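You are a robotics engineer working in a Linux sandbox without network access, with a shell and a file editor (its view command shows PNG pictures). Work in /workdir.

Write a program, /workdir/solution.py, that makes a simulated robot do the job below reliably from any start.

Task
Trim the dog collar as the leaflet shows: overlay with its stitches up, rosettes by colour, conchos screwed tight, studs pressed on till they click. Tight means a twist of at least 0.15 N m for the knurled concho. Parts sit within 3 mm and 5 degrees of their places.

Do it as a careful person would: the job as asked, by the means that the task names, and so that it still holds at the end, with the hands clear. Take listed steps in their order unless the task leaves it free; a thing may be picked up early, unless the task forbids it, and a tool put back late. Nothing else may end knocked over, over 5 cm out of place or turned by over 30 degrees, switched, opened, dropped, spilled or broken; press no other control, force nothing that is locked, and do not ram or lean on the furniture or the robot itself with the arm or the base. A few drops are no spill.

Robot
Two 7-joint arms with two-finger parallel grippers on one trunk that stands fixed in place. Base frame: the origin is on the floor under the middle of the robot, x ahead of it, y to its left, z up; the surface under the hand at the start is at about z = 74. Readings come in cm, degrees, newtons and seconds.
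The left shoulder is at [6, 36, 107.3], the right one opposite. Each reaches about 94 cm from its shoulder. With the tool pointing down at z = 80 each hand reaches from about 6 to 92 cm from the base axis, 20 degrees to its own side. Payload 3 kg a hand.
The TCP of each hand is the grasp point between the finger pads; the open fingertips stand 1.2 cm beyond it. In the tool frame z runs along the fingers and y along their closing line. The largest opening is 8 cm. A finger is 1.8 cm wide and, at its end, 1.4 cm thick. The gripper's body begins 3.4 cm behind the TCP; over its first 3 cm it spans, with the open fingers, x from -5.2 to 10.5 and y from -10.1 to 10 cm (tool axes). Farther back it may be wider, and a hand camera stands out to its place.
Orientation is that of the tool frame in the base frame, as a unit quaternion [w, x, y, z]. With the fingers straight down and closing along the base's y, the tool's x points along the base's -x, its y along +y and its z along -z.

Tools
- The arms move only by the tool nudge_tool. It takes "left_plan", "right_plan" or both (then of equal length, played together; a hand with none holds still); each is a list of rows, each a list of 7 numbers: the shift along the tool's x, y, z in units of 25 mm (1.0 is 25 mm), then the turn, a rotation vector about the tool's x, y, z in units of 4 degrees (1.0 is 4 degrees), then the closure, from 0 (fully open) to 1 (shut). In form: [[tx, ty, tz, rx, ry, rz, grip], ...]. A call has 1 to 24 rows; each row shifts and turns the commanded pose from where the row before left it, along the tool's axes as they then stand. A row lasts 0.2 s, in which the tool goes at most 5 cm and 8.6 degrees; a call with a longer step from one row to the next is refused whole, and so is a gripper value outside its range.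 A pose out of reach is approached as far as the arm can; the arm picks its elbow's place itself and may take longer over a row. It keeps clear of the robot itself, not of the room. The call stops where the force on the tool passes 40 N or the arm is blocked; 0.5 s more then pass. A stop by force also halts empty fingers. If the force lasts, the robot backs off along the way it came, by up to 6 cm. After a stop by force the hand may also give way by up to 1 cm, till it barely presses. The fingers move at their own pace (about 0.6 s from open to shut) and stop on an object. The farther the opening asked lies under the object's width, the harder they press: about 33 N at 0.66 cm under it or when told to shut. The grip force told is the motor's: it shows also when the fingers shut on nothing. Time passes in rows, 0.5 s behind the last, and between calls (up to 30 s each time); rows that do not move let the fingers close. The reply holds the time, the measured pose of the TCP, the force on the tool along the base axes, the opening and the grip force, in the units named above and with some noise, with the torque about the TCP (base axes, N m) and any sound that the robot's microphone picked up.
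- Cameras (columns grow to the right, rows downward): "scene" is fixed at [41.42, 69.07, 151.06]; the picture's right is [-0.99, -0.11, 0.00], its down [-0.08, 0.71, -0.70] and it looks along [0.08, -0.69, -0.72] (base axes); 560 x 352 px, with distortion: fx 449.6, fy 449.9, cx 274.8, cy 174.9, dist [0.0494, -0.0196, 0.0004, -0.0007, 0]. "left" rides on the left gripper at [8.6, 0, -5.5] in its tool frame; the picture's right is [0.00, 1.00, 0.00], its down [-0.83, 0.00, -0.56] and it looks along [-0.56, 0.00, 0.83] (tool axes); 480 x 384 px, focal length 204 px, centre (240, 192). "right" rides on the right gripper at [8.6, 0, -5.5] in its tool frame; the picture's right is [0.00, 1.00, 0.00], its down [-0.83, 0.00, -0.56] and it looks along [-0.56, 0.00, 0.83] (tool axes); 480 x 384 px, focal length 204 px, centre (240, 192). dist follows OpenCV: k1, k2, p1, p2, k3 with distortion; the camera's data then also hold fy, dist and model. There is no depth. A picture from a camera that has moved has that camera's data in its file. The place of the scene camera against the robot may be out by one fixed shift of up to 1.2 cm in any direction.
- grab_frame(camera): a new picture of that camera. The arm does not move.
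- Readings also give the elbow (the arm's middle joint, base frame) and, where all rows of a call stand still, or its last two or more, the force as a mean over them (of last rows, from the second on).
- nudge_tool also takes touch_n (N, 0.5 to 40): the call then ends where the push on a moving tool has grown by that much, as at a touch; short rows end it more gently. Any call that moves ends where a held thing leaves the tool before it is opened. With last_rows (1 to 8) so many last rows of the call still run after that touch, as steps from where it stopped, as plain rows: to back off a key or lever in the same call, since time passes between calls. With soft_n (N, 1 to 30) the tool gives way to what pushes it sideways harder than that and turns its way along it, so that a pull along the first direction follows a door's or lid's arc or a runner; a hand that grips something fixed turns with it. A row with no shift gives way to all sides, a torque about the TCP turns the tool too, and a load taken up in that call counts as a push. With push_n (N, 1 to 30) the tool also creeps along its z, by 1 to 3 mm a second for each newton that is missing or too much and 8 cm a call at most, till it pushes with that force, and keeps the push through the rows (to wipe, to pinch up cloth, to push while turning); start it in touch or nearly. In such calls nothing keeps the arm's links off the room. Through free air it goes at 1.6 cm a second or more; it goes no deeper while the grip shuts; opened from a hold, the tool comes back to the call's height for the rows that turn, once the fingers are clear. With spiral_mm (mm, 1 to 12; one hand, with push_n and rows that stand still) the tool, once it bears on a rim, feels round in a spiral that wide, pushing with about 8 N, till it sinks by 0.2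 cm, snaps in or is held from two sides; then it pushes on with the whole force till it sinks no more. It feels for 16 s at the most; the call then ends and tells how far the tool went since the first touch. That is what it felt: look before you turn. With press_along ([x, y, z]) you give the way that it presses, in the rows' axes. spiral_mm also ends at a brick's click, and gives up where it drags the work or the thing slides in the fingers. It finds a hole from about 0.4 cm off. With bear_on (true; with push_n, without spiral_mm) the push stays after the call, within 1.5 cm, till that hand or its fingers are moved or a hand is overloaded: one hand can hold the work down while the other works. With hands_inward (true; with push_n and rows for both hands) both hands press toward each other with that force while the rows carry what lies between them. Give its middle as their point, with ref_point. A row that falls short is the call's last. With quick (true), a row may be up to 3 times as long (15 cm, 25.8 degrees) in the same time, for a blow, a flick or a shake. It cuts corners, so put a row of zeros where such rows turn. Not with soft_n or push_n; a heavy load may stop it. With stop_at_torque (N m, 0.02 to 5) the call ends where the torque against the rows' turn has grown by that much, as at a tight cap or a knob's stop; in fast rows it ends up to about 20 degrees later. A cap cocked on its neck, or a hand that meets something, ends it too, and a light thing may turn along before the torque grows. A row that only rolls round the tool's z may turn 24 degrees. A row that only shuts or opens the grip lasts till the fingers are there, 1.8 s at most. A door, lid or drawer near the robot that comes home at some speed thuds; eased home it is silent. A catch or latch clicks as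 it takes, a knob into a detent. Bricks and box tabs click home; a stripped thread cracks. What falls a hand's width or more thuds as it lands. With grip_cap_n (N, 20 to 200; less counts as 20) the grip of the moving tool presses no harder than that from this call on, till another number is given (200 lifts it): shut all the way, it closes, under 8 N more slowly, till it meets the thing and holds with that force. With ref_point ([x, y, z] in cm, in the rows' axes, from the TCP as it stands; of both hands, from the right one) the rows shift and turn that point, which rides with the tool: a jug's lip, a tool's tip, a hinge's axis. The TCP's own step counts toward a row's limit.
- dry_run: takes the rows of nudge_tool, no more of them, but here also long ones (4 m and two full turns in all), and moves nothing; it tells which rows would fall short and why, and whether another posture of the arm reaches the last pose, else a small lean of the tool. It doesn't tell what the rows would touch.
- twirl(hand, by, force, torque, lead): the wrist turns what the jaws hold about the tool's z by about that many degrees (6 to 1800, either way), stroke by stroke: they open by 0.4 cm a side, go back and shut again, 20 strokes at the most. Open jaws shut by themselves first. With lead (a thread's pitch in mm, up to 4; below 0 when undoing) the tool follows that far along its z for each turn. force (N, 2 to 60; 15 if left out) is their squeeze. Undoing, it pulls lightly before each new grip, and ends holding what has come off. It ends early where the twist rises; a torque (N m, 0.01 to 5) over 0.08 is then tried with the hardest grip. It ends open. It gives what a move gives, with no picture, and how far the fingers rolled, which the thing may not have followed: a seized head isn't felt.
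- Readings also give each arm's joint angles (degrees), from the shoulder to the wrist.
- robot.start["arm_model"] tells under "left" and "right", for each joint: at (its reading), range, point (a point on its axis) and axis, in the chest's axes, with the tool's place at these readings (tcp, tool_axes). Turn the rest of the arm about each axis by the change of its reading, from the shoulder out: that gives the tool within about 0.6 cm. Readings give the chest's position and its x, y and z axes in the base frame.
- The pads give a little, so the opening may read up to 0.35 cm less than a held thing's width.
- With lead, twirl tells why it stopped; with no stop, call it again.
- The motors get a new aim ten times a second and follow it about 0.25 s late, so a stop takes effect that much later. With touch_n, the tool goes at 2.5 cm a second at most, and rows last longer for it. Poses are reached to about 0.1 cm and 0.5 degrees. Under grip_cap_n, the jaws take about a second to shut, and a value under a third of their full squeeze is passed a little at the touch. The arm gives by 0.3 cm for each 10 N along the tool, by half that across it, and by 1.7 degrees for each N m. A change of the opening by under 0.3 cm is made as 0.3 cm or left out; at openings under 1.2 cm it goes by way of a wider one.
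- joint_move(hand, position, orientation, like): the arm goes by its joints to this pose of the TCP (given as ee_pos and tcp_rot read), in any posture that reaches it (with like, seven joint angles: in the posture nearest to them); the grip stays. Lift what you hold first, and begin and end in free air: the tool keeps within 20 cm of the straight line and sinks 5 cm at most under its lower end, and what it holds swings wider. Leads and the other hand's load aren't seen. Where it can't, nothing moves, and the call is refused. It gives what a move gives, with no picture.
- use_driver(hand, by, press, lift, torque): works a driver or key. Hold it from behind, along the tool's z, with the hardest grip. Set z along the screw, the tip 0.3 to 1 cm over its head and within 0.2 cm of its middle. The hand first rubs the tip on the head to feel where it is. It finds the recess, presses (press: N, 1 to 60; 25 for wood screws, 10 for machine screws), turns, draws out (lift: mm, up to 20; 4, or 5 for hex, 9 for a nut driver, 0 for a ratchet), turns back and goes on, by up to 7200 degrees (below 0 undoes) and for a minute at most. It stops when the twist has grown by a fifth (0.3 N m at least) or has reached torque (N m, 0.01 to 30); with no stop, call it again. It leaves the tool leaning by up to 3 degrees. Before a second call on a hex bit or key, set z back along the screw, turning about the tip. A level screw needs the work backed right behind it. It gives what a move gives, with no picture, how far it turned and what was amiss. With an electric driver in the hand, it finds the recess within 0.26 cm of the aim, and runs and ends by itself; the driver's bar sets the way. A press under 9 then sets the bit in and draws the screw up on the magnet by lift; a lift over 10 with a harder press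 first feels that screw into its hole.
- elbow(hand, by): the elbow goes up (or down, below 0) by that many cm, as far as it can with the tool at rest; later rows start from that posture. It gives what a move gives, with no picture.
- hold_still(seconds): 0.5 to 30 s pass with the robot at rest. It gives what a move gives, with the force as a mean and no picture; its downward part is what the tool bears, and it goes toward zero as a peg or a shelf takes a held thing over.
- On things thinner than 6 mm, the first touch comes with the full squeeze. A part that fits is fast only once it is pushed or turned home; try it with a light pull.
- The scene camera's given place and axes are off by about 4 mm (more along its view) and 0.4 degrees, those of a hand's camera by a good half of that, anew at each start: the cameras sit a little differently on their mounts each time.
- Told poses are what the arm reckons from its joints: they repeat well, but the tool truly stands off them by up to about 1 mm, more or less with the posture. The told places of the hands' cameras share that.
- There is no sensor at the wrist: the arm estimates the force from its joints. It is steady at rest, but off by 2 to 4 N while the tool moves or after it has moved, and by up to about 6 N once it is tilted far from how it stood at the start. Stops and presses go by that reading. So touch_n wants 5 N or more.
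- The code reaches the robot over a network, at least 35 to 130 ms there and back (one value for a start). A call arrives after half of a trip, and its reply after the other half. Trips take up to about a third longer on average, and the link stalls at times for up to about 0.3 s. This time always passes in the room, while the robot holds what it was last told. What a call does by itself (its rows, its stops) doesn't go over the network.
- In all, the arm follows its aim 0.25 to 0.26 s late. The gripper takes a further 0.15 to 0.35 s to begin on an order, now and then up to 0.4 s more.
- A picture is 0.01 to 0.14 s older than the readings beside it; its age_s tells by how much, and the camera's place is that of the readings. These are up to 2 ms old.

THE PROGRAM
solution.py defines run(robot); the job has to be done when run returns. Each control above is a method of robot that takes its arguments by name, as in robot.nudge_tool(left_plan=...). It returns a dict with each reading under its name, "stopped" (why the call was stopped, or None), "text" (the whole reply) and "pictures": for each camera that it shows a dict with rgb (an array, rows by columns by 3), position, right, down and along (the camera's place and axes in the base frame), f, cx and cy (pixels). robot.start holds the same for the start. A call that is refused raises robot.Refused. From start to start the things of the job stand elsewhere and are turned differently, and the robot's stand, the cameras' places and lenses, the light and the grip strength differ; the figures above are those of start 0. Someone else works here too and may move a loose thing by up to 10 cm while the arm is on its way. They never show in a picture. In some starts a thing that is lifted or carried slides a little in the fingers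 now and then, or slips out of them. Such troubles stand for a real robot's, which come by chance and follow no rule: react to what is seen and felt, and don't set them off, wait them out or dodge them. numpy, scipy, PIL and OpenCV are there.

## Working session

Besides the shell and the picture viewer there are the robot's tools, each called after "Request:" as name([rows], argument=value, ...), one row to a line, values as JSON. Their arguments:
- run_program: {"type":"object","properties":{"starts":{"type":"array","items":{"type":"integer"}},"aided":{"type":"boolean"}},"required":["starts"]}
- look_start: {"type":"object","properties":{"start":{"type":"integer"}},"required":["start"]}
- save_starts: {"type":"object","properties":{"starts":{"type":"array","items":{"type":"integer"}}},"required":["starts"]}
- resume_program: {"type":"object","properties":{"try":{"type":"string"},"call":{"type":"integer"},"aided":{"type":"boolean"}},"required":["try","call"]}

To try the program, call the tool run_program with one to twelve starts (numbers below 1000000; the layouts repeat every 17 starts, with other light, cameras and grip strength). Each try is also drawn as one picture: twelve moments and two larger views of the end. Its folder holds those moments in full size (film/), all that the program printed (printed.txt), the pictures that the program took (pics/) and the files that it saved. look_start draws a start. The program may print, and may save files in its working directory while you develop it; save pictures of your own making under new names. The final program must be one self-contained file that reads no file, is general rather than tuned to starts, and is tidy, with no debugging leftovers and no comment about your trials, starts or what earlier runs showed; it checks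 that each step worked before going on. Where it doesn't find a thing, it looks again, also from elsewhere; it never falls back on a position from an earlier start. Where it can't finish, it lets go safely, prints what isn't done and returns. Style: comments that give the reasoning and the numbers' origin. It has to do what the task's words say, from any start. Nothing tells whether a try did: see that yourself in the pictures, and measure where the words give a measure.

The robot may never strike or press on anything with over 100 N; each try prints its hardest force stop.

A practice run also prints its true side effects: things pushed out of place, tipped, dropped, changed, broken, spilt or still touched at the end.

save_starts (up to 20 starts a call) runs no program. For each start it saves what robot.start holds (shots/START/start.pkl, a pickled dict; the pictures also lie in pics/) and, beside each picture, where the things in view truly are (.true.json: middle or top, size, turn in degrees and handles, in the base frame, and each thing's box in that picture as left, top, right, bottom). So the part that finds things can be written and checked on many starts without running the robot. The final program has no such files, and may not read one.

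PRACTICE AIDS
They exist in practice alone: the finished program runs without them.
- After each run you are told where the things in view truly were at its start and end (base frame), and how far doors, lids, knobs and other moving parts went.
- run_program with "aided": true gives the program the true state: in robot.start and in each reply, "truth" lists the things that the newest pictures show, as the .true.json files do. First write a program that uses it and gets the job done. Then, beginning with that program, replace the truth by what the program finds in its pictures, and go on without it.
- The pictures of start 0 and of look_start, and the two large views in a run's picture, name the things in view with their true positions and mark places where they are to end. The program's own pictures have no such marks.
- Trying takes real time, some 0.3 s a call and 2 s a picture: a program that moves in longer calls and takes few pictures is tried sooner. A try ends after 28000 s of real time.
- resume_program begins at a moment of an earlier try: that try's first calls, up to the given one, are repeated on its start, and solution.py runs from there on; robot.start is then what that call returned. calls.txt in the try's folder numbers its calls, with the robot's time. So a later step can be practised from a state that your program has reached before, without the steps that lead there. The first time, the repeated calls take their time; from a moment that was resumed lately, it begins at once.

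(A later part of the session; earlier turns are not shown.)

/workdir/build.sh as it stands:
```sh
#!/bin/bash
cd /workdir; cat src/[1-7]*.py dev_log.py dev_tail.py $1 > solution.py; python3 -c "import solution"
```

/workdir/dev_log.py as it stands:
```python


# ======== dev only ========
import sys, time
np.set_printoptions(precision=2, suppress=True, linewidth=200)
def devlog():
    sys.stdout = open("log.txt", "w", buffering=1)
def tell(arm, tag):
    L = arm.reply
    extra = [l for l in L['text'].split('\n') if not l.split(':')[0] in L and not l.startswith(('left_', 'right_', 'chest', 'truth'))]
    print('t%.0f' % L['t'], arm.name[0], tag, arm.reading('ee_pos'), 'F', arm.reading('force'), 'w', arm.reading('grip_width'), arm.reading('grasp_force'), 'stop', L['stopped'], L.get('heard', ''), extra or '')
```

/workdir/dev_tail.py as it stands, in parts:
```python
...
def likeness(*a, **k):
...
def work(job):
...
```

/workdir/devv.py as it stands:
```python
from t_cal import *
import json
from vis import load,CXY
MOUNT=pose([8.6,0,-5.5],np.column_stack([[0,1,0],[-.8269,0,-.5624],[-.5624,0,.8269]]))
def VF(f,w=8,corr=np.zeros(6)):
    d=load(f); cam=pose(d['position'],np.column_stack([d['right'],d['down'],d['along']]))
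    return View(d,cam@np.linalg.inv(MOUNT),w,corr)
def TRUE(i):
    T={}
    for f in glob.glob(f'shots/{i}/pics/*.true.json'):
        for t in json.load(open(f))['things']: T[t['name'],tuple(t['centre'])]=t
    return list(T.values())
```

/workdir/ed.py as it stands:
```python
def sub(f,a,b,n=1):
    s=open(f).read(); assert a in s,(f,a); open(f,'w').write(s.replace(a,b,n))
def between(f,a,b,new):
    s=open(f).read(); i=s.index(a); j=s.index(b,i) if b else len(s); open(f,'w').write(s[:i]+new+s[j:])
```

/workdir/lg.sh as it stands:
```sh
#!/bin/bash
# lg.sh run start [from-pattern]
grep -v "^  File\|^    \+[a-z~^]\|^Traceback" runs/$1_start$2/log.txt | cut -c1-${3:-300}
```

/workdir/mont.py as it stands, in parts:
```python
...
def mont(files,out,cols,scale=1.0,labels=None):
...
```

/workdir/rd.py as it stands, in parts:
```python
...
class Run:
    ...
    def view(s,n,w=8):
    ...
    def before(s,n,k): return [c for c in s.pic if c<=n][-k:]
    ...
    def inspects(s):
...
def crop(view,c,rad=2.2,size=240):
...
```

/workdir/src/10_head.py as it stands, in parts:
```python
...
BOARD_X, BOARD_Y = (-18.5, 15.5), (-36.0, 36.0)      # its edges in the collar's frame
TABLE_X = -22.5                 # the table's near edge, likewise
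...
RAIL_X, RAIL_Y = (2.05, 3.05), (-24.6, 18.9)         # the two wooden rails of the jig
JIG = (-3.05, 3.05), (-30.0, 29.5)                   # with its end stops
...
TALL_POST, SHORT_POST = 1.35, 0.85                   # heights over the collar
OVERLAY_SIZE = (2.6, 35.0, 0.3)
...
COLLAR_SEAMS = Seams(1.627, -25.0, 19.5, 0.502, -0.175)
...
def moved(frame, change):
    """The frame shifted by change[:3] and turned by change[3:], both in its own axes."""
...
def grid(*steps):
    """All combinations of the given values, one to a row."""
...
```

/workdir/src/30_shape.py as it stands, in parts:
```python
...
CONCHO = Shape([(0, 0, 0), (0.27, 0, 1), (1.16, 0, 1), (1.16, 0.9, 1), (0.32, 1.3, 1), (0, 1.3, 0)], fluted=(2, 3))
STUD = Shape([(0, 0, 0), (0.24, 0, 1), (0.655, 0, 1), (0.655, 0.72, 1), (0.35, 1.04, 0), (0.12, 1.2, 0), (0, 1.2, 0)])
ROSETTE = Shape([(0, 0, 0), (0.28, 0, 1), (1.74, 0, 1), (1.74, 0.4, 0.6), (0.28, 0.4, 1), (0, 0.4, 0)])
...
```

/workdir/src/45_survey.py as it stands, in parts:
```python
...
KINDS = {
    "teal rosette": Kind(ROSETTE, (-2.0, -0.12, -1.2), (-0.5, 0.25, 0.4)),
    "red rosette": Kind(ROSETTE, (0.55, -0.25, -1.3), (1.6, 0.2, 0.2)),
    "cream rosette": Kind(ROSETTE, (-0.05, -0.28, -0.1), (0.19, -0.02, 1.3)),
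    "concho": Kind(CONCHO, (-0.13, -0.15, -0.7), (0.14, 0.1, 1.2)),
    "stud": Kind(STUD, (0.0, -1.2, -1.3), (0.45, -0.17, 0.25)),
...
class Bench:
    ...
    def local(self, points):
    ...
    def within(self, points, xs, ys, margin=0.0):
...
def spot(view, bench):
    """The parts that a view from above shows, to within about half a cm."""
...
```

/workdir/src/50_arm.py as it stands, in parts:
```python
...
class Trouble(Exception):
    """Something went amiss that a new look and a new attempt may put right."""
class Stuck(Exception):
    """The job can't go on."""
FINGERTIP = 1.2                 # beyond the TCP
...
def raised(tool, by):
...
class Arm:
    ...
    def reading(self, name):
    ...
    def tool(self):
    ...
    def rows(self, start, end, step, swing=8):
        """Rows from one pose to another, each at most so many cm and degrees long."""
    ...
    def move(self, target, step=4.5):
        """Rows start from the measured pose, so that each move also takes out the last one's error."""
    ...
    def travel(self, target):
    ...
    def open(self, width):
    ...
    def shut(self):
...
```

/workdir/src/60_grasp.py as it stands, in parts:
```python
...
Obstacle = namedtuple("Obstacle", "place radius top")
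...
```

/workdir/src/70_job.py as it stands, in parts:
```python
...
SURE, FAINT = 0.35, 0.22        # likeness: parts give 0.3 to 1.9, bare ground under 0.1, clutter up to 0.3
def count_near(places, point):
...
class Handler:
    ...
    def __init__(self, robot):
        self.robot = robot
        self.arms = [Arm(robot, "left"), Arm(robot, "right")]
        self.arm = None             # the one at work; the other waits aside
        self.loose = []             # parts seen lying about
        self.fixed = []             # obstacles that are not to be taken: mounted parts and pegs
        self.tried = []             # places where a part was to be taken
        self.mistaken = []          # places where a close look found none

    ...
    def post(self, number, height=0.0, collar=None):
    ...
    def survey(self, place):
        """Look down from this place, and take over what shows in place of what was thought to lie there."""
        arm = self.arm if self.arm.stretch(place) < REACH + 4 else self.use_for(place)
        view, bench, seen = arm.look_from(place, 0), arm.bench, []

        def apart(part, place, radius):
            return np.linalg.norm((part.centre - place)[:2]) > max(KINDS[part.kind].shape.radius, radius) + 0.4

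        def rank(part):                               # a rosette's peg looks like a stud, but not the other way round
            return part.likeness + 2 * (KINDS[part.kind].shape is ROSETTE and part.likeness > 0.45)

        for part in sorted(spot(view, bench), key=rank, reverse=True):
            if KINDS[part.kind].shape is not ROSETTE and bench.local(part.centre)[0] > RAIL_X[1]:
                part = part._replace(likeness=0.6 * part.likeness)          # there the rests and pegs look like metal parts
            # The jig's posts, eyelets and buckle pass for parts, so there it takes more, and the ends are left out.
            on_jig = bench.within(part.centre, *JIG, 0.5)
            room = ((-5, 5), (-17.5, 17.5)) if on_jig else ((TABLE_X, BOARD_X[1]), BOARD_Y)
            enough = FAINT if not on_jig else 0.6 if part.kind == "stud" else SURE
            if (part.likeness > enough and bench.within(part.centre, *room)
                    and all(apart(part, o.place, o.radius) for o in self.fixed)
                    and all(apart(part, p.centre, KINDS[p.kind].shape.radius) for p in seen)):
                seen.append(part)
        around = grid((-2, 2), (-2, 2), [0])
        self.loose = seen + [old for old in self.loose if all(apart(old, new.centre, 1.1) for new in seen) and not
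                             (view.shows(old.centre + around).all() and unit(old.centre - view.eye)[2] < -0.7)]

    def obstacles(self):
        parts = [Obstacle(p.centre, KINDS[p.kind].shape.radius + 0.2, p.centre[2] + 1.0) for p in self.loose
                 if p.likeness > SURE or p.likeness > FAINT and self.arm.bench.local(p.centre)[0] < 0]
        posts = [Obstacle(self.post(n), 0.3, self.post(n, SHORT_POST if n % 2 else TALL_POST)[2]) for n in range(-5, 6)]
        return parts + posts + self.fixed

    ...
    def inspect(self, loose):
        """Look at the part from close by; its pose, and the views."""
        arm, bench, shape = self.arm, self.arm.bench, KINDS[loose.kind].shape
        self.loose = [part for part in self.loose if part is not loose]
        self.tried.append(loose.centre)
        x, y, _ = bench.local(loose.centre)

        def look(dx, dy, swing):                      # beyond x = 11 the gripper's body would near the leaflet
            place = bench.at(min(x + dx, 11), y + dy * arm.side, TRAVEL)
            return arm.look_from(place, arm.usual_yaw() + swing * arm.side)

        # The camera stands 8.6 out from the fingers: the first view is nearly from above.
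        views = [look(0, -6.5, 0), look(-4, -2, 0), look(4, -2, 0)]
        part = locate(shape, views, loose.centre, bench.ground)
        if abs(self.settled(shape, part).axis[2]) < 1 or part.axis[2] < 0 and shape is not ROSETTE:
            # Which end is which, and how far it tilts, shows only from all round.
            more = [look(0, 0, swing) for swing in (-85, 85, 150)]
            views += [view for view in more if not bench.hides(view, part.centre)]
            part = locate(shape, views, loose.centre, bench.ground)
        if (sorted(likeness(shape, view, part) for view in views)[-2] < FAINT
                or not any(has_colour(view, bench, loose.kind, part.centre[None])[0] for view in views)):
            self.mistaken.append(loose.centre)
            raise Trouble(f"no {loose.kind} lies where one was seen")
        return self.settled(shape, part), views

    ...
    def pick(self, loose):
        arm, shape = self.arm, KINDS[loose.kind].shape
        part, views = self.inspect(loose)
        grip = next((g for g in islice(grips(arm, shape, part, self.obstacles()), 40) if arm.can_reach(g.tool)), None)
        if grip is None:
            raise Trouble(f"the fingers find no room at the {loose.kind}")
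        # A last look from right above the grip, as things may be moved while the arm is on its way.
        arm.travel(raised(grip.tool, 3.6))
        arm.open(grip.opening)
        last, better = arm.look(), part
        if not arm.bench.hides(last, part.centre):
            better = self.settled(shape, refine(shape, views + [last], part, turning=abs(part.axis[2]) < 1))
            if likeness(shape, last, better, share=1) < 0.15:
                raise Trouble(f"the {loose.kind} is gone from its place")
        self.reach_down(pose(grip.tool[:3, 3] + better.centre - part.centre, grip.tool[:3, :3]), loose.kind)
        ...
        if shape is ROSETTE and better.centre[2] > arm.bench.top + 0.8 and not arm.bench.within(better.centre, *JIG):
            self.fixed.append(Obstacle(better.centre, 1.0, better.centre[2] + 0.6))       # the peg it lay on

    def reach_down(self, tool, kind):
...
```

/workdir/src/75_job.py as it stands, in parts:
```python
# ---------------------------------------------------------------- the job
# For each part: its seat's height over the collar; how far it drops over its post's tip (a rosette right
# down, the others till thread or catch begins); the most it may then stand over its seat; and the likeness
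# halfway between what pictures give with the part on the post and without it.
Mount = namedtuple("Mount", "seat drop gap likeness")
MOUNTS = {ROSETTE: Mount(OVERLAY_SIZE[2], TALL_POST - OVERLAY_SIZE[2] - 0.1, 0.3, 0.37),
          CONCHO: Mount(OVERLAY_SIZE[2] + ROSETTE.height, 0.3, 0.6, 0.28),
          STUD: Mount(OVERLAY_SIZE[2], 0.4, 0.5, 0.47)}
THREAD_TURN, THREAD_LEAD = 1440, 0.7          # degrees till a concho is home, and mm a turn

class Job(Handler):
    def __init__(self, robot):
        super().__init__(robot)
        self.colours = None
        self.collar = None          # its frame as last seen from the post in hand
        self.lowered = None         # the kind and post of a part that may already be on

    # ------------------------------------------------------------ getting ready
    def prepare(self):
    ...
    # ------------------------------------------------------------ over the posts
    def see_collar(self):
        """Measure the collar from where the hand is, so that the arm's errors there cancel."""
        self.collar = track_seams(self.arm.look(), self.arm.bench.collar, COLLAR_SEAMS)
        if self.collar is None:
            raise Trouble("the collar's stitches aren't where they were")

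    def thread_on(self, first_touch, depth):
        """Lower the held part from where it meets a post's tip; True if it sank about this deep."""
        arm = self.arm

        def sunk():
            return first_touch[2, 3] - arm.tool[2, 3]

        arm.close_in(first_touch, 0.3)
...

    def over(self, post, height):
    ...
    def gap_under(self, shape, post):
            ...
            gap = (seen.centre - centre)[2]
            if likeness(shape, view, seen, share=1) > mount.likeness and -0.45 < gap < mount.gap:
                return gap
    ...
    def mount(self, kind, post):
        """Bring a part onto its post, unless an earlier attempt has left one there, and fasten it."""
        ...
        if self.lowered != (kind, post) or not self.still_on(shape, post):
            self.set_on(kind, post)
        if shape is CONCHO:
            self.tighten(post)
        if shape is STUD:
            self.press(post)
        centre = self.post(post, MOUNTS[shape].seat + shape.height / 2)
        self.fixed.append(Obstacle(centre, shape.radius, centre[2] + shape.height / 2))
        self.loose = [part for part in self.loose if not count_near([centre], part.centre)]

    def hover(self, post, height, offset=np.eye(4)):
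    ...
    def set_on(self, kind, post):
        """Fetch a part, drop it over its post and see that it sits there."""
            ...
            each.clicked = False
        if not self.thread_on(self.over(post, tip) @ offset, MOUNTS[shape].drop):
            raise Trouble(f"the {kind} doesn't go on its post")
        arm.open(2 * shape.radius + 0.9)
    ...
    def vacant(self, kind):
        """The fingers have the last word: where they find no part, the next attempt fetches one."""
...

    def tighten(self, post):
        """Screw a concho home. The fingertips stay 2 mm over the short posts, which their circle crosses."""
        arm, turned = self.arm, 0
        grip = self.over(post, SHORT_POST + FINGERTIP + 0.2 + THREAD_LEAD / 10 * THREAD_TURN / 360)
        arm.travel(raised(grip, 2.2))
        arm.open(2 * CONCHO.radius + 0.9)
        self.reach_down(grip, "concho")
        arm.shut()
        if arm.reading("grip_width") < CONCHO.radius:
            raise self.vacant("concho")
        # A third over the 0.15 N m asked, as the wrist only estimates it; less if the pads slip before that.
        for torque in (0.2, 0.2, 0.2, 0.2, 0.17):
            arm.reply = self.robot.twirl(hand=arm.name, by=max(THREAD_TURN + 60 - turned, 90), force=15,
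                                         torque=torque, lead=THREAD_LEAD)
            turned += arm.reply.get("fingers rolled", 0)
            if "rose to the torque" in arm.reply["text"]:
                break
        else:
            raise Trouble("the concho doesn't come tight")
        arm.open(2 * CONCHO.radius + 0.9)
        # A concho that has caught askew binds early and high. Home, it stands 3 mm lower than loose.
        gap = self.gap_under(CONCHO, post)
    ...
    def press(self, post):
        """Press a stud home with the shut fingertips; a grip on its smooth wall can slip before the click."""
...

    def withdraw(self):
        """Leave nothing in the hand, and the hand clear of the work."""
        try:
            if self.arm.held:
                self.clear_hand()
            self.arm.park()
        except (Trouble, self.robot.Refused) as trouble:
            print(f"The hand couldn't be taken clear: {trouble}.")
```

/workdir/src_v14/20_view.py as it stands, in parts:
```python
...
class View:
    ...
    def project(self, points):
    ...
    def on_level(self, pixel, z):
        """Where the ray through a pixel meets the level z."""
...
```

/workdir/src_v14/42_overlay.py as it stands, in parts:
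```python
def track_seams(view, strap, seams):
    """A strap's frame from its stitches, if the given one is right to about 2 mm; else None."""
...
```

View /workdir/runs/017_start41/film.png

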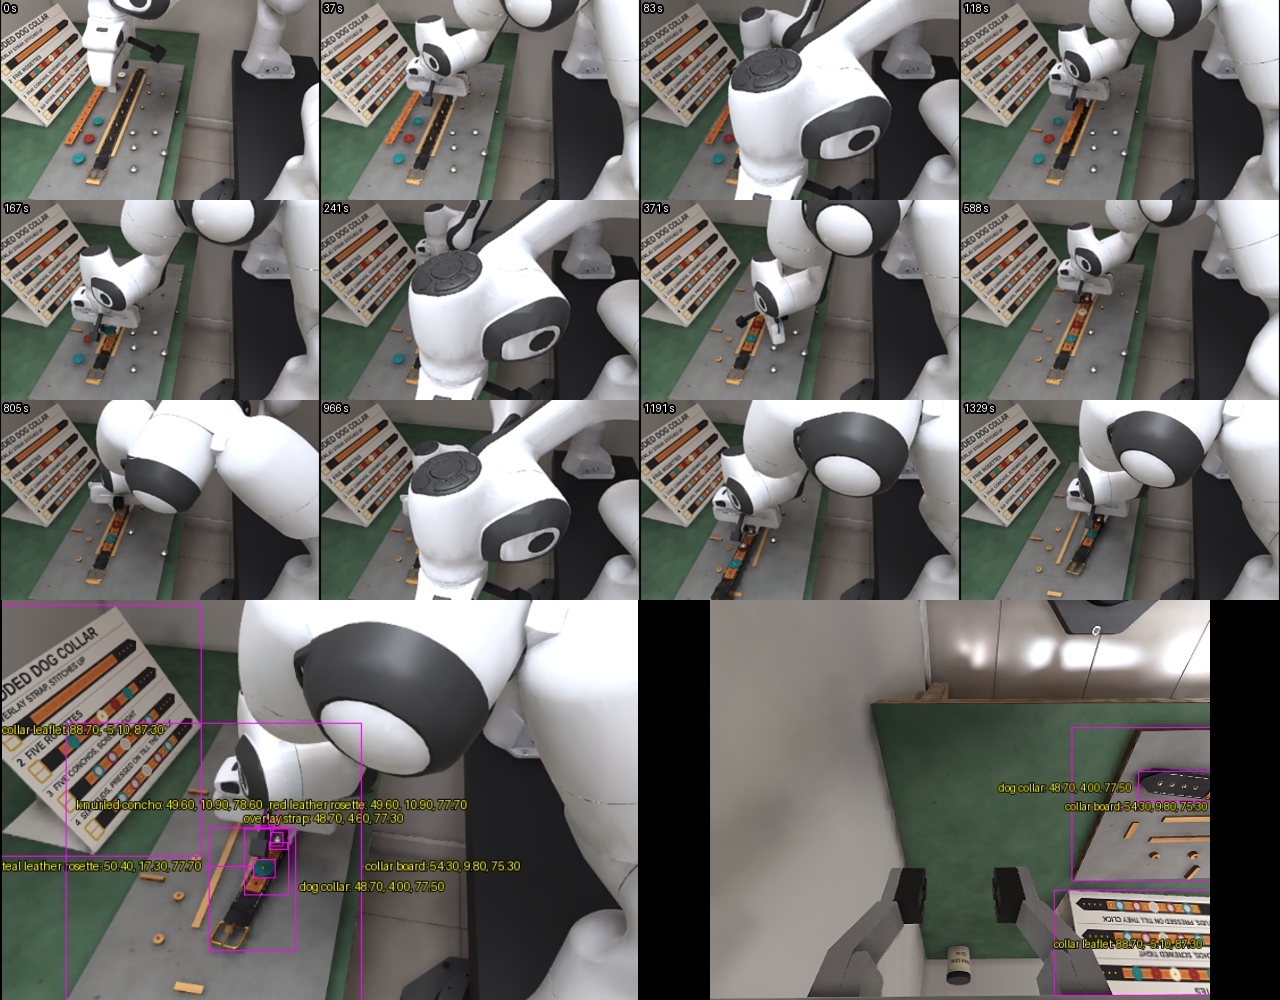

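```bash
cd /workdir && grep -n " loose " runs/017_start41/log.txt | sed -n 3,9p | cut -c1-420; for s in 35 38 50; do echo == $s; ./lg.sh 017 $s 170 | grep "Once more\|ALL DONE\|Stuck\|rose to\|spiral\|first touch\|put_down" | cut -c1-150; done
```

```text
4:#42 t56 37:58 r loose cre(8,-22)1.5 red(7,-13)1.0 stu(-19,-5)0.7 stu(-18,-23)0.7 stu(-13,-12)0.7 con(-8,15)0.6 stu(-6,-18)0.6 stu(-7,-12)0.5 con(-6,9)0.5 stu(-7,-4)0.5 con(-14,8)0.3 red(7,14)0.9 tea(7,6)0.9 tea(7,23)0.9 con(-18,15)0.9 con(-10,23)0.5 con(-17,36)0.2
45:#423 t546 52:43 l loose stu(-13,-12)0.7 con(-18,15)0.6 con(-14,7)0.6 stu(-19,-5)0.6 stu(-7,-13)0.6 stu(-7,-4)0.5 con(-10,22)0.4 con(-5,8)0.3 stu(-18,-24)0.7 stu(-6,-19)0.6
69:#594 t1036 12:08 l loose stu(-19,-5)0.6 stu(-7,-4)0.6 stu(-7,-13)0.5 con(-6,8)0.3 stu(-13,-12)0.7 stu(-18,-24)0.7 stu(-6,-19)0.6
70:#597 t1040 12:14 l loose stu(-18,-23)0.7 stu(-13,-13)0.7 stu(-6,-19)0.6 stu(-19,-6)0.6 stu(-7,-13)0.6 stu(-7,-4)0.5 con(2,8)0.4 con(-6,8)0.4
76:#645 t1099 13:54 l loose tea(-8,22)0.7 stu(3,16)0.8 stu(3,8)0.8 stu(-10,-3)0.8 con(-10,10)0.5 con(-6,2)0.5 con(-7,15)0.5 con(-5,-5)0.5 con(-8,36)0.4 con(-6,8)0.4 con(-10,35)0.4 con(-4,30)0.3 stu(-6,29)0.2 stu(-6,-9)0.2 stu(-18,-23)0.7 stu(-13,-13)0.7 stu(-6,-19)0.6 stu(-19,-6)0.6 stu(-7,-13)0.6
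79:#678 t1144 14:56 l loose tea(-8,22)0.7 stu(-10,-11)0.6 stu(-10,-3)0.6 con(-6,15)0.5 con(-10,10)0.5 con(-8,34)0.4 con(-10,36)0.3 con(-7,36)0.3 con(-10,25)0.3 stu(-4,-8)0.3 con(-4,-6)0.3 stu(-5,-1)0.3 stu(-6,-7)0.3 con(-6,8)0.2 stu(-6,-9)0.2 stu(-9,23)0.2 stu(-18,-23)0.7 stu(-13,-13)0.7 stu(-6,-19)0.6 stu(-19,-6)0.6 stu(-7,-13)0.6
82:#700 t1168 15:32 l loose tea(-7,22)0.7 stu(-10,-11)0.7 stu(3,8)0.6 stu(-10,-3)0.6 con(-10,10)0.5 con(-6,15)0.5 con(-6,8)0.4 con(-8,34)0.4 con(-4,-5)0.3 stu(-4,-8)0.3 stu(-5,-2)0.3 con(-10,34)0.3 con(-10,25)0.3 con(-5,2)0.2 stu(-6,-7)0.2 stu(-6,-9)0.2 stu(-18,-23)0.7 stu(-13,-13)0.7 stu(-6,-19)0.6 stu(-19,-6)0.6 stu(-7,-13)0.6
== 35
   #192 nudge_tool t225 [57.01, 7.81, 77.23] F [-1.3, 1.8, -0.2] w 3.46 ['the left tool went since the first touch: [0.01, 0.03, -0.83]', 'stopped in 
   #379 twirl t524 [56.92, -11.28, 78.56] F [-0.2, -1.2, -0.5] w 3.46 ['fingers rolled: 363.0', 'strokes: 5', 'stopped: the twist at the wrist rose to
Once more: the concho doesn't come tight.
   #467 twirl t732 [56.95, -4.86, 78.47] F [0.0, 1.0, -1.9] w 3.56 ['fingers rolled: 496.0', 'strokes: 5', 'stopped: the twist at the wrist rose to th
   #517 twirl t892 [56.92, 1.51, 78.57] F [-0.9, -0.2, -0.8] w 3.46 ['fingers rolled: 363.0', 'strokes: 5', 'stopped: the twist at the wrist rose to t
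   #569 twirl t1056 [56.95, 7.92, 78.0] F [-1.2, -1.6, -0.1] w 3.5 ['fingers rolled: 405.0', 'strokes: 5', 'stopped: the twist at the wrist rose to th
#627 t1121 14:07 r put_down [43.46 13.54 76.58] pitch 45 j56 [17.9, 81.8]
   #673 twirl t1278 [56.95, 14.3, 77.92] F [0.0, -1.0, 0.4] w 3.7 ['fingers rolled: 383.0', 'strokes: 5', 'stopped: the twist at the wrist rose to the
Once more: no stud lies where one was seen.
ALL DONE
== 38
   #380 twirl t495 [67.01, -16.41, 78.18] F [0.3, -1.2, 0.9] w 3.56 ['fingers rolled: 326.0', 'strokes: 4', 'stopped: the twist at the wrist rose to t
   #445 twirl t655 [66.99, -10.03, 78.31] F [1.2, -1.1, 0.2] w 3.46 ['fingers rolled: 326.0', 'strokes: 4', 'stopped: the twist at the wrist rose to t
   #496 twirl t816 [67.05, -3.55, 78.18] F [1.7, -1.0, -1.2] w 3.67 ['fingers rolled: 383.0', 'strokes: 5', 'stopped: the twist at the wrist rose to t
Once more: no concho lies where one was seen.
   #572 twirl t1006 [67.03, 2.93, 78.26] F [-1.0, -0.2, -1.5] w 3.56 ['fingers rolled: 400.0', 'strokes: 5', 'stopped: the twist at the wrist rose to 
   #636 twirl t1171 [67.07, 9.36, 78.07] F [-0.3, -1.1, -1.1] w 3.48 ['fingers rolled: 400.0', 'strokes: 5', 'stopped: the twist at the wrist rose to 
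ALL DONE
== 50
   #372 twirl t483 [46.95, -11.28, 78.36] F [-0.3, 0.4, 3.4] w 3.46 ['fingers rolled: 363.0', 'strokes: 5', 'stopped: the twist at the wrist rose to t
   #438 twirl t656 [46.99, -4.86, 78.16] F [1.8, -0.1, 1.5] w 3.46 ['fingers rolled: 364.0', 'strokes: 5', 'stopped: the twist at the wrist rose to th
   #488 twirl t811 [46.98, 1.41, 78.0] F [-0.1, 0.2, 0.8] w 3.69 ['fingers rolled: 382.0', 'strokes: 5', 'stopped: the twist at the wrist rose to the 
   #538 twirl t957 [47.03, 7.81, 77.98] F [0.3, -0.4, -0.9] w 3.49 ['fingers rolled: 326.0', 'strokes: 4', 'stopped: the twist at the wrist rose to th
   #605 twirl t1132 [46.98, 14.23, 78.09] F [2.6, 0.7, -0.4] w 3.49 ['fingers rolled: 364.0', 'strokes: 5', 'stopped: the twist at the wrist rose to t
ALL DONE
```

```bash
cd /workdir && for s in 35 38 50 41; do grep -A1 BARE runs/017_start$s/log.txt | grep -v "^--" | paste - - | sed 's/TRUE.*//; s/#[0-9]* t[0-9]* [0-9:]*//' ; done | sort | tr '\t' ' '; for k in "lea" knurled brass; do echo $k; grep -h " sat " runs/017_start*/log.txt | grep -v None | grep "TRUE.*$k" | sed 's/.* sat \S* \(\S*\) \(\[[^]]*\]\).*/\1\2/' | tr '\n' ' '; echo; done
```

```text
BARE concho  l sat -2 None [0.13, 0.2, 0.21] 
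BARE concho  l sat -2 None [0.14, 0.18, 0.18] 
BARE concho  l sat -2 None [0.16, 0.17, 0.13] 
BARE concho  l sat 4 None [0.15, 0.18, 0.18] 
BARE concho  l sat 4 None [0.18, 0.17, 0.19] 
BARE concho  r sat -2 None [0.13, 0.14, 0.17] 
BARE concho  r sat 4 None [0.16, 0.21, 0.18] 
BARE concho  r sat 4 None [0.17, 0.16, 0.13] 
BARE red rosette  r sat -2 None [0.16, 0.37, 0.38] 
BARE red rosette  r sat -2 None [0.19, 0.34, 0.43] 
BARE red rosette  r sat -2 None [0.2, 0.27, 0.3] 
BARE red rosette  r sat -2 None [0.26, 0.33, 0.33] 
BARE stud  l sat -1 None [0.24, 0.26, 0.27] 
BARE stud  l sat -5 0.36 [0.54] 
BARE stud  l sat 3 None [0.34, 0.31, 0.32] 
BARE stud  l sat 3 None [0.42, 0.28, 0.3] 
BARE stud  r sat -1 None [0.24, 0.28, 0.26] 
BARE stud  r sat -1 None [0.36, 0.29, 0.32] 
BARE stud  r sat -5 None [0.26, 0.28, 0.24] 
BARE stud  r sat -5 None [0.41, 0.28, 0.23] 
BARE stud  r sat 3 None [0.33, 0.27, 0.2] 
BARE teal rosette  l sat 4 None [0.18, 0.35, 0.25] 
BARE teal rosette  l sat 4 None [0.25, 0.27, 0.27] 
BARE teal rosette  r sat 4 -0.44 [0.15, 0.41] 
BARE teal rosette  r sat 4 None [0.26, 0.32, 0.34] 
lea
-0.00[0.75] -0.02[0.61] -0.02[0.75] -0.12[0.8] 0.36[0.54] -0.02[0.78] -0.04[0.71] -0.00[0.75] -0.18[0.83] 0.14[1.09] -0.04[0.76] -0.04[0.64] -0.04[0.76] 0.02[0.77] -0.44[0.15, 0.41] -0.12[0.77] -0.06[0.79] -0.12[0.83] -0.02[0.68] 
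knurled
0.42[0.85] 0.04[0.74] 0.38[0.76] 0.10[0.66] -0.02[0.65] 0.36[0.58] -0.02[0.76] 0.34[0.58] -0.02[0.56] 0.38[0.73] 0.06[0.65] 0.32[0.72] -0.06[0.64] 0.38[0.71] -0.10[0.62] 0.34[0.69] 0.00[0.6] 0.24[0.8] -0.08[0.66] 0.36[0.79] 0.02[0.71] 0.36[0.73] -0.04[0.75] 0.40[0.7] 0.0[0.67] 0.28[0.56] -0.02[0.77] 0.34[0.43] -0.08[0.38] 0.30[0.63] -0.06[0.57] 0.26[0.41] -0.18[0.38] 0.30[0.54] -0.04[0.59] 0.36[0.47] -0.02[0.43] 0.42[0.44] 0.02[0.41] 0.20[0.7] 
brass
0.08[0.89] 0.12[0.77] 0.14[0.71] 0.18[0.78] 0.14[0.84] 0.24[0.9] 0.02[0.92] 0.10[0.9] 0.16[0.94] 0.14[0.84] 0.20[1.11] 0.30[0.81] 0.18[0.74] 0.26[0.81] 0.14[0.72] 0.12[0.85] 
```

```bash
cd /workdir && ./lg.sh 017 35 230 | grep -v " loose " | sed -n '/#3[4-9][0-9] /,$p' | grep "twirl\|Once\|sat\|cal " | head -32 | sed 's/the twist at the wrist //'; grep " cal " runs/017_start*/log.txt | cut -c1-150; grep -h "pick" runs/017_start*/log.txt | awk '{print $(NF-3)}' | sort -n | uniq -c | sort -k2 -n | awk '{printf "%s ", $2}'
```

```text
#370 t409 46:05 l sat -4 0.42 [0.85] TRUE knurled  d=[0.02 0.09 0.38] tilt 0 yaw -149.0
   #378 twirl t479 [56.93, -11.26, 78.47] F [1.2, 0.5, -0.2] w 3.56 ['fingers rolled: 1070.0', 'strokes: 7', 1070.0]
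   #379 twirl t524 [56.92, -11.28, 78.56] F [-0.2, -1.2, -0.5] w 3.46 ['fingers rolled: 363.0', 'strokes: 5', 'stopped: rose to the torque asked for', 363.0]
#385 t529 51:57 l sat -4 0.04 [0.74] TRUE knurled  d=[0.02 0.19 0.08] tilt 0 yaw -159.0
#399 t542 52:13 l sat -2 None [0.13, 0.2, 0.21] TRUE red leat d=[ 0.04  0.19 -0.81] tilt 0 yaw -90.0
#434 t577 53:09 l sat -2 0.38 [0.76] TRUE knurled  d=[0.04 0.09 0.39] tilt 0 yaw 44.0
   #442 twirl t660 [56.84, -4.97, 79.2] F [0.1, 1.8, -1.8] w 0.0 ['fingers rolled: 970.0', 'strokes: 7', 'stopped: the grip shut on nothing', 970.0]
   #443 twirl t662 [56.84, -4.97, 79.2] F [0.2, 1.7, -1.8] w 0.0 ['fingers rolled: 0.0', 'strokes: 0', 'stopped: the jaws are shut, and hold nothing', 0.0]
   #444 twirl t664 [56.84, -4.97, 79.2] F [0.3, 1.7, -1.9] w 0.0 ['fingers rolled: 0.0', 'strokes: 0', 'stopped: the jaws are shut, and hold nothing', 0.0]
   #445 twirl t666 [56.84, -4.97, 79.2] F [0.1, 1.9, -1.5] w 0.0 ['fingers rolled: 0.0', 'strokes: 0', 'stopped: the jaws are shut, and hold nothing', 0.0]
   #446 twirl t668 [56.84, -4.97, 79.2] F [0.3, 1.8, -1.8] w 0.0 ['fingers rolled: 0.0', 'strokes: 0', 'stopped: the jaws are shut, and hold nothing', 0.0]
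Once more: the concho doesn't come tight.
#459 t685 57:54 l sat -2 0.10 [0.66] TRUE knurled  d=[0.04 0.09 0.19] tilt 0 yaw 146.0
   #467 twirl t732 [56.95, -4.86, 78.47] F [0.0, 1.0, -1.9] w 3.56 ['fingers rolled: 496.0', 'strokes: 5', 'stopped: rose to the torque asked for', 496.0]
#473 t739 00:02 l sat -2 -0.02 [0.65] TRUE knurled  d=[0.04 0.19 0.09] tilt 0 yaw 32.0
#508 t775 01:01 l sat 0 0.36 [0.58] TRUE knurled  d=[0.05 0.09 0.39] tilt 0 yaw -21.0
   #516 twirl t847 [56.9, 1.5, 78.65] F [0.3, -0.1, 0.2] w 3.46 ['fingers rolled: 1070.0', 'strokes: 7', 1070.0]
   #517 twirl t892 [56.92, 1.51, 78.57] F [-0.9, -0.2, -0.8] w 3.46 ['fingers rolled: 363.0', 'strokes: 5', 'stopped: rose to the torque asked for', 363.0]
#523 t897 06:21 l sat 0 -0.02 [0.76] TRUE knurled  d=[0.05 0.19 0.09] tilt 0 yaw -32.0
#560 t938 07:17 r sat 2 0.34 [0.58] TRUE knurled  d=[ 0.08 -0.15  0.36] tilt 0 yaw -84.0
   #568 twirl t1010 [56.98, 7.92, 78.08] F [0.5, -0.3, 1.0] w 3.56 ['fingers rolled: 1070.0', 'strokes: 7', 1070.0]
   #569 twirl t1056 [56.95, 7.92, 78.0] F [-1.2, -1.6, -0.1] w 3.5 ['fingers rolled: 405.0', 'strokes: 5', 'stopped: rose to the torque asked for', 405.0]
#575 t1061 12:53 r sat 2 -0.02 [0.56] TRUE knurled  d=[ 0.08 -0.15  0.06] tilt 0 yaw -97.0
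#589 t1074 13:06 r sat 4 None [0.17, 0.16, 0.13] TRUE teal lea d=[ 0.09 -0.15 -0.84] tilt 0 yaw -91.0
#664 t1158 15:04 r sat 4 0.38 [0.73] TRUE knurled  d=[-0.01 -0.15  0.36] tilt 0 yaw 42.0
   #672 twirl t1230 [57.01, 14.23, 78.08] F [-0.4, -0.9, 0.0] w 3.63 ['fingers rolled: 1060.0', 'strokes: 7', 1060.0]
   #673 twirl t1278 [56.95, 14.3, 77.92] F [0.0, -1.0, 0.4] w 3.7 ['fingers rolled: 383.0', 'strokes: 5', 'stopped: rose to the torque asked for', 383.0]
#679 t1283 19:20 r sat 4 0.06 [0.65] TRUE knurled  d=[ 0.09 -0.15  0.06] tilt 0 yaw 32.0
Once more: no stud lies where one was seen.
#740 t1357 20:53 l sat 5 0.08 [0.89] TRUE brass st d=[ 0.09 -0.01  0.15] tilt 0 yaw -15.0
#764 t1381 21:37 l sat 3 None [0.34, 0.31, 0.32] TRUE knurled  d=[ 0.08 -3.11  0.54] tilt 0 yaw -97.0
#799 t1415 22:31 l sat 3 0.12 [0.77] TRUE brass st d=[ 0.08 -0.01  0.14] tilt 0 yaw 90.0
runs/017_start35/log.txt:#37 t49 37:50 l cal [-0.05  0.    0.45 -0.11 -0.15 -0.1 ] mid 0.02 [56.95  1.41 75.86] yaw 0.14
runs/017_start35/log.txt:#68 t92 38:28 r cal [-0.17  0.01 -0.53 -0.24  0.1   0.06] mid 0.04 [56.93  1.65 75.89] yaw 0.08
runs/017_start38/log.txt:#37 t46 37:46 l cal [ 0.02  0.05 -0.28  0.08 -0.2   0.06] mid -0.08 [66.99 -3.38 75.9 ] yaw 0.34
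runs/017_start38/log.txt:#68 t86 38:24 r cal [-0.12 -0.07  0.19  0.09 -0.03 -0.03] mid -0.11 [67.09 -3.54 75.84] yaw 0.04
runs/017_start41/log.txt:#37 t46 37:49 l cal [ 0.2   0.    0.3  -0.14  0.2  -0.07] mid 0.08 [57.11  6.5  75.91] yaw -0.05
runs/017_start41/log.txt:#68 t88 38:28 r cal [-0.02 -0.22  0.21  0.14  0.33  0.2 ] mid 0.11 [56.89  6.54 75.85] yaw 0.03
runs/017_start50/log.txt:#37 t45 37:47 l cal [-0.    0.14  0.06  0.18  0.08 -0.02] mid 0.05 [47.07  1.47 75.89] yaw -0.09
runs/017_start50/log.txt:#68 t85 38:25 r cal [-0.09 -0.25 -0.11 -0.19  0.23  0.17] mid 0.07 [46.88  1.55 75.9 ] yaw 0.11
29.4 29.7 29.8 29.9 30.0 30.1 30.3 30.6 30.7 30.8 30.9 31.0 31.1 31.2 31.4 31.5 39.4 39.7 39.8 39.9 40.0 40.1 40.2 40.4 40.6 43.3 43.7 44.0 44.1 44.3 44.4 44.5 44.6 44.7 44.8 
```

```bash
cd /workdir && ./lg.sh 017 35 200 | grep "cream le" | head -5;  ./lg.sh 017 50 200 | grep "teal le\|pick" | sed -n 1,16p; python3 - <<'E'
from rd import *
R=Run('017_start35')
I=[i for i in R.inspects() if 'cream' in i['kind']][0]
vs=[R.view(n) for n in R.before(I['n'],3)]
mont([crop(v,I['found'],2.6,330) for v in vs],'view/a.png',3)
E
```

```text
#211 t244 42:02 r inspect cream rosette [ 63.94 -20.41  76.4 ] tilt 0 hd 0 [0.93 0.89 1.09] TRUE cream le d=[ 0.06 -0.09  0.  ] tilt 0 yaw -90.0
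#231 t268 42:34 r thread True sunk 0.97 of 0.95 col [ 0.02 -0.06 -0.01] TRUE cream le d=[ 0.08 -0.1   0.02] tilt 3 yaw -65.0
#238 t273 42:49 r sat 0 0.06 [0.85] TRUE cream le d=[ 0.17 -0.15  0.01] tilt 0 yaw -65.0
#94 t111 38:54 r pick [-0.02 -0.    0.73] [ 0. -0. -1.] yaw 90 pitch 0 w 2.54 29.9 j56 [-21.0, 36.8]
#130 t145 39:49 r inspect teal rosette [53.88  7.55 76.33] tilt 0 hd 0 [0.73 0.72 0.72] TRUE teal lea d=[ 0.12 -0.05  0.08] tilt 0 yaw -90.0
#141 t157 40:03 r pick [-0.07  0.    0.97] [ 0.  0. -1.] yaw 91 pitch 0 w 3.49 30.6 j56 [-21.7, 37.9]
#150 t167 40:23 r thread True sunk 1.17 of 0.95 col [ 0.04 -0.08  0.01] TRUE teal lea d=[ 0.16 -0.01  0.05] tilt 0 yaw -90.0
#157 t173 40:31 r sat 4 -0.12 [0.77] TRUE teal lea d=[ 0.15 -0.15 -0.01] tilt 0 yaw -90.0
#178 t191 40:55 r pick [-0.02 -0.    0.95] [ 0.01 -0.   -1.  ] yaw 90 pitch 0 w 3.49 30.0 j56 [-21.4, 45.4]
#215 t225 41:40 r pick [-0.05  0.    0.77] [-0.01 -0.   -1.  ] yaw 90 pitch -0 w 3.5 30.1 j56 [-20.5, 21.2]
#272 t277 42:44 r pick [0.02 0.   0.99] [ 0.  0. -1.] yaw 90 pitch 0 w 3.49 29.9 j56 [-21.4, 25.1]
#300 t308 43:36 l inspect teal rosette [54.06 23.54 76.38] tilt 0 hd 0 [0.87 1.   1.02] TRUE teal lea d=[-0.06 -0.04  0.03] tilt 0 yaw -90.0
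#311 t319 43:50 l pick [-0.02  0.    0.89] [ 0. -0. -1.] yaw -90 pitch 0 w 3.49 30.1 j56 [-11.4, 20.2]
#320 t332 44:14 l thread True sunk 1.02 of 0.95 col [0.02 0.02 0.02] TRUE teal lea d=[ 0.04 -0.03 -0.02] tilt 1 yaw -113.0
#327 t337 44:24 l sat -4 -0.02 [0.68] TRUE teal lea d=[0.06 0.03 0.02] tilt 0 yaw -112.0
#348 t355 44:46 l pick [-0.05 -0.    0.76] [ 0. -0. -1.] yaw -90 pitch 0 w 2.17 30.1 j56 [-16.2, 16.9]
#414 t525 51:53 r pick [-0.    0.    0.69] [-0. -0. -1.] yaw 90 pitch -0 w 2.31 29.9 j56 [-34.2, 25.1]
#464 t680 59:08 r pick [0.01 0.   0.7 ] [ 0. -0. -1.] yaw 90 pitch 0 w 2.31 29.8 j56 [-20.6, 35.5]
#514 t837 05:19 r pick [-0.05 -0.    0.66] [-0. -0. -1.] yaw 30 pitch -0 w 2.25 29.8 j56 [-9.6, 39.7]
```

View /workdir/view/a.png

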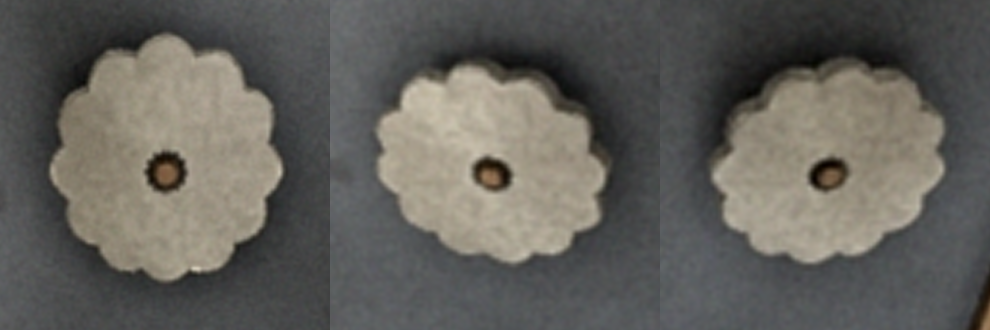

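```bash
cd /workdir && python3 - <<'E'
from ed import *
f='src/70_job.py'
sub(f,'''        self.fixed = []             # obstacles that are not to be taken: mounted parts and pegs
''','''        self.mounted = []           # parts on the collar: lifting one could lift the collar with it
        self.pegs = []              # that rosettes were taken from
''')
between(f,'        def apart(part','        around = grid((-2, 2)','''        def apart(part, place, radius):
            return np.linalg.norm((part.centre - place)[:2]) > max(KINDS[part.kind].shape.radius, radius) + 0.4

        def rank(part):                               # a rosette's peg looks like a stud, but not the other way round
            return part.likeness + 2 * (KINDS[part.kind].shape is ROSETTE and part.likeness > 0.45)

        for part in sorted(spot(view, bench), key=rank, reverse=True):
            metal = KINDS[part.kind].shape is not ROSETTE
            if metal and bench.local(part.centre)[0] > RAIL_X[1]:           # the far half's rests and pegs mimic them
                part = part._replace(likeness=0.6 * part.likeness)
            # The jig's posts, eyelets and buckle pass for parts, so there it takes more, and the ends are left out.
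            on_jig = bench.within(part.centre, *JIG, 0.5)
            room = ((-5, 5), (-17.5, 17.5)) if on_jig else ((TABLE_X, BOARD_X[1]), BOARD_Y)
            enough = FAINT if not on_jig else 0.6 if part.kind == "stud" else SURE
            # Mounted parts stand higher than loose ones, so they seem to lie farther along the line of sight.
            known = [view.on_level(view.project(o.place), part.centre[2]) for o in self.mounted + self.pegs * metal]
            if (part.likeness > enough and bench.within(part.centre, *room)
                    and all(apart(part, place, 1.0) for place in known)
                    and all(apart(part, p.centre, KINDS[p.kind].shape.radius) for p in seen)):
                seen.append(part)
''')
sub(f,'return parts + posts + self.fixed','return parts + posts + self.mounted + self.pegs')
sub(f,'''        if (sorted(likeness(shape, view, part) for view in views)[-2] < FAINT
''','''        if (sorted(likeness(shape, view, part) for view in views)[-2] < FAINT
                or any(np.linalg.norm((part.centre - o.place)[:2]) < 1.0 for o in self.mounted)
''')
sub(f,'''raise Trouble(f"no {loose.kind} lies where one was seen")''','''raise Trouble(f"no loose {loose.kind} lies where one was seen")''')
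sub(f,'''            self.fixed.append(Obstacle(better.centre, 1.0, better.centre[2] + 0.6))       # the peg it lay on
''','''            self.pegs.append(Obstacle(better.centre, 1.0, better.centre[2] + 0.6))
''')
f='src/75_job.py'
between(f,'# For each part','THREAD_TURN','''# For each part: its seat's height over the collar; how far it drops over its post's tip (a rosette right
# down, the others till thread or catch begins); the most it may then stand over its seat; and the likeness
# halfway between what pictures give with the part on the post and without it.
Mount = namedtuple("Mount", "seat drop gap likeness")
MOUNTS = {ROSETTE: Mount(OVERLAY_SIZE[2], TALL_POST - OVERLAY_SIZE[2] - 0.1, 0.3, 0.5),
          CONCHO: Mount(OVERLAY_SIZE[2] + ROSETTE.height, 0.3, 0.6, 0.29),
          STUD: Mount(OVERLAY_SIZE[2], 0.4, 0.45, 0.52)}
''')
sub(f,'-0.45 < gap < mount.gap','-0.35 < gap < mount.gap')
between(f,'    def see_collar','    def thread_on','''    def see_collar(self):
        """Measure the collar from where the hand is, so that the arm's errors there cancel."""
        arm, here = self.arm, self.arm.tool
        self.collar = track_seams(arm.look(), arm.bench.collar, COLLAR_SEAMS)
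        for change in ((-3, 0, -1, 0, 0, 0), (0, 0, -2, 0, 0, 30), (0, 0, -2, 0, 0, -30)):
            if self.collar is None:
                arm.move(moved(here, change), step=1.5)
                self.collar = track_seams(arm.look(), arm.bench.collar, COLLAR_SEAMS)
                arm.move(here, step=1.5)
        if self.collar is None:
            raise Stuck("the collar is no longer in its place")

''')
sub(f,'''            self.set_on(kind, post)
        if shape is CONCHO:
            self.tighten(post)
        if shape is STUD:
            self.press(post)
        centre = self.post(post, MOUNTS[shape].seat + shape.height / 2)
        self.fixed.append(Obstacle(centre, shape.radius, centre[2] + shape.height / 2))
        self.loose = [part for part in self.loose if not count_near([centre], part.centre)]
''','''            self.set_on(kind, post)
        centre = self.post(post, MOUNTS[shape].seat + shape.height / 2)
        self.mounted.append(Obstacle(centre, shape.radius, centre[2] + shape.height / 2))
        if shape is CONCHO:
            self.tighten(post)
        if shape is STUD:
            self.press(post)
''')
sub(f,'''        if not self.thread_on(self.over(post, tip) @ offset, MOUNTS[shape].drop):
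''','''        if not self.thread_on(self.over(post, tip) @ offset, MOUNTS[shape].drop) and not arm.clicked:
''')
sub(f,'''        self.lowered = None
        return Trouble''','''        self.lowered = None
        self.mounted.pop()
        return Trouble''')
between(f,'    def tighten','        # A concho that has caught','''    def tighten(self, post):
        """Screw a concho home. The fingertips stay 2.5 mm over the short posts, which their circle crosses."""
        arm, turned = self.arm, 0
        grip = self.over(post, SHORT_POST + FINGERTIP + 0.25)
        arm.travel(raised(grip, 2.2))
        # A third over the 0.15 N m asked, as the wrist only estimates it; less if the pads slip before that.
        for torque in [0.2] * 6 + [0.17]:
            # The hand creeps up by as much as 0.6 mm a stroke, so it's set anew after every three.
            arm.open(2 * CONCHO.radius + 0.9)
            self.reach_down(grip, "concho")
            arm.shut()
            if arm.reading("grip_width") < CONCHO.radius:
                raise self.vacant("concho")
            arm.reply = self.robot.twirl(hand=arm.name, by=450, force=15, torque=torque, lead=THREAD_LEAD)
            turned += arm.reply["fingers rolled"]
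            if "rose to the torque" in arm.reply["text"]:
                break
        else:
            raise Trouble("the concho doesn't come tight")
        arm.open(2 * CONCHO.radius + 0.9)
''')
between(f,'    def withdraw',None,'''    def withdraw(self):
        """Leave nothing in the hand, and the hand clear of the work. What can't be set down is let go of."""
        arm = self.arm
        for step in [self.clear_hand] * bool(arm.held) + [lambda: arm.open(max(arm.reading("grip_width") + 0.6, 2)), arm.park]:
            try:
                step()
            except (Trouble, self.robot.Refused) as trouble:
                print(f"While withdrawing: {trouble}.")


''')
E
grep -n "fixed" src/*.py dev_tail.py; grep -h "fingers rolled" runs/017_start38/log.txt | head -2 | cut -c1-200
```

```text
   #379 twirl t458 [67.04, -16.4, 78.26] F [-0.4, -0.4, -0.7] w 3.59 ['fingers rolled: 1100.0', 'strokes: 7', 1100.0]
   #380 twirl t495 [67.01, -16.41, 78.18] F [0.3, -1.2, 0.9] w 3.56 ['fingers rolled: 326.0', 'strokes: 4', 'stopped: the twist at the wrist rose to the torque asked for', 326.0]
```

```bash
cd /workdir && sed -i 's/arm.reply\["fingers rolled"\]/arm.reply.get("fingers rolled", 0)/' src/75_job.py && cat > xd.py <<'E'
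import random
DROPS = {'overlay': [1], 'rosette': [2, 5], 'concho': [2, 5], 'stud': [1, 3, 6]}
ST = dict(count={}, left=None, rng=None, tight=0)
_grasp0 = Arm.grasp
def _g(self, kind, *a):
    _grasp0(self, kind, *a)
    ST['rng'] = ST['rng'] or random.Random(str(self.robot.start['left_ee_pos']) + str(self.correction) + SEED)
    k = kind.split()[-1]; ST['count'][k] = ST['count'].get(k, 0) + 1
    ST['left'] = ST['rng'].randint(2, 6) if ST['count'][k] in DROPS[k] else None
    if k == 'overlay' and ST['rng'].random() < 0.5: ST['left'] = None
Arm.grasp = _g
_play0 = Arm.play
def _pl(self, rows, **o):
    if self.held and ST['left'] is not None:
        ST['left'] -= 1
        if ST['left'] <= 0:
            ST['left'] = None
            cut = ST['rng'].randint(0, len(rows) - 1) if not o else 0
            if cut: _play0(self, rows[:cut])
            print('DROP', self.held.kind, self.tool[:3, 3])
            h, self.held = self.held, None
            _play0(self, [[0, 0, 0, 0, 0, 0, 1 - (self.held_width + 0.7) / 8]]); _play0(self, [[0, 0, 0, 0, 0, 0, 1 - (self.held_width + 0.7) / 8]] * 3)
            raise Trouble('induced drop')
    return _play0(self, rows, **o)
Arm.play = _pl
_t0 = Job.tighten
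def _t(self, post):
    ST['tight'] += 1
    if ST['tight'] <= REAL: _t0(self, post)
Job.tighten = _t
SEED, REAL = 'a', 1
E
./build.sh xd.py
```

```text
(no output)
```

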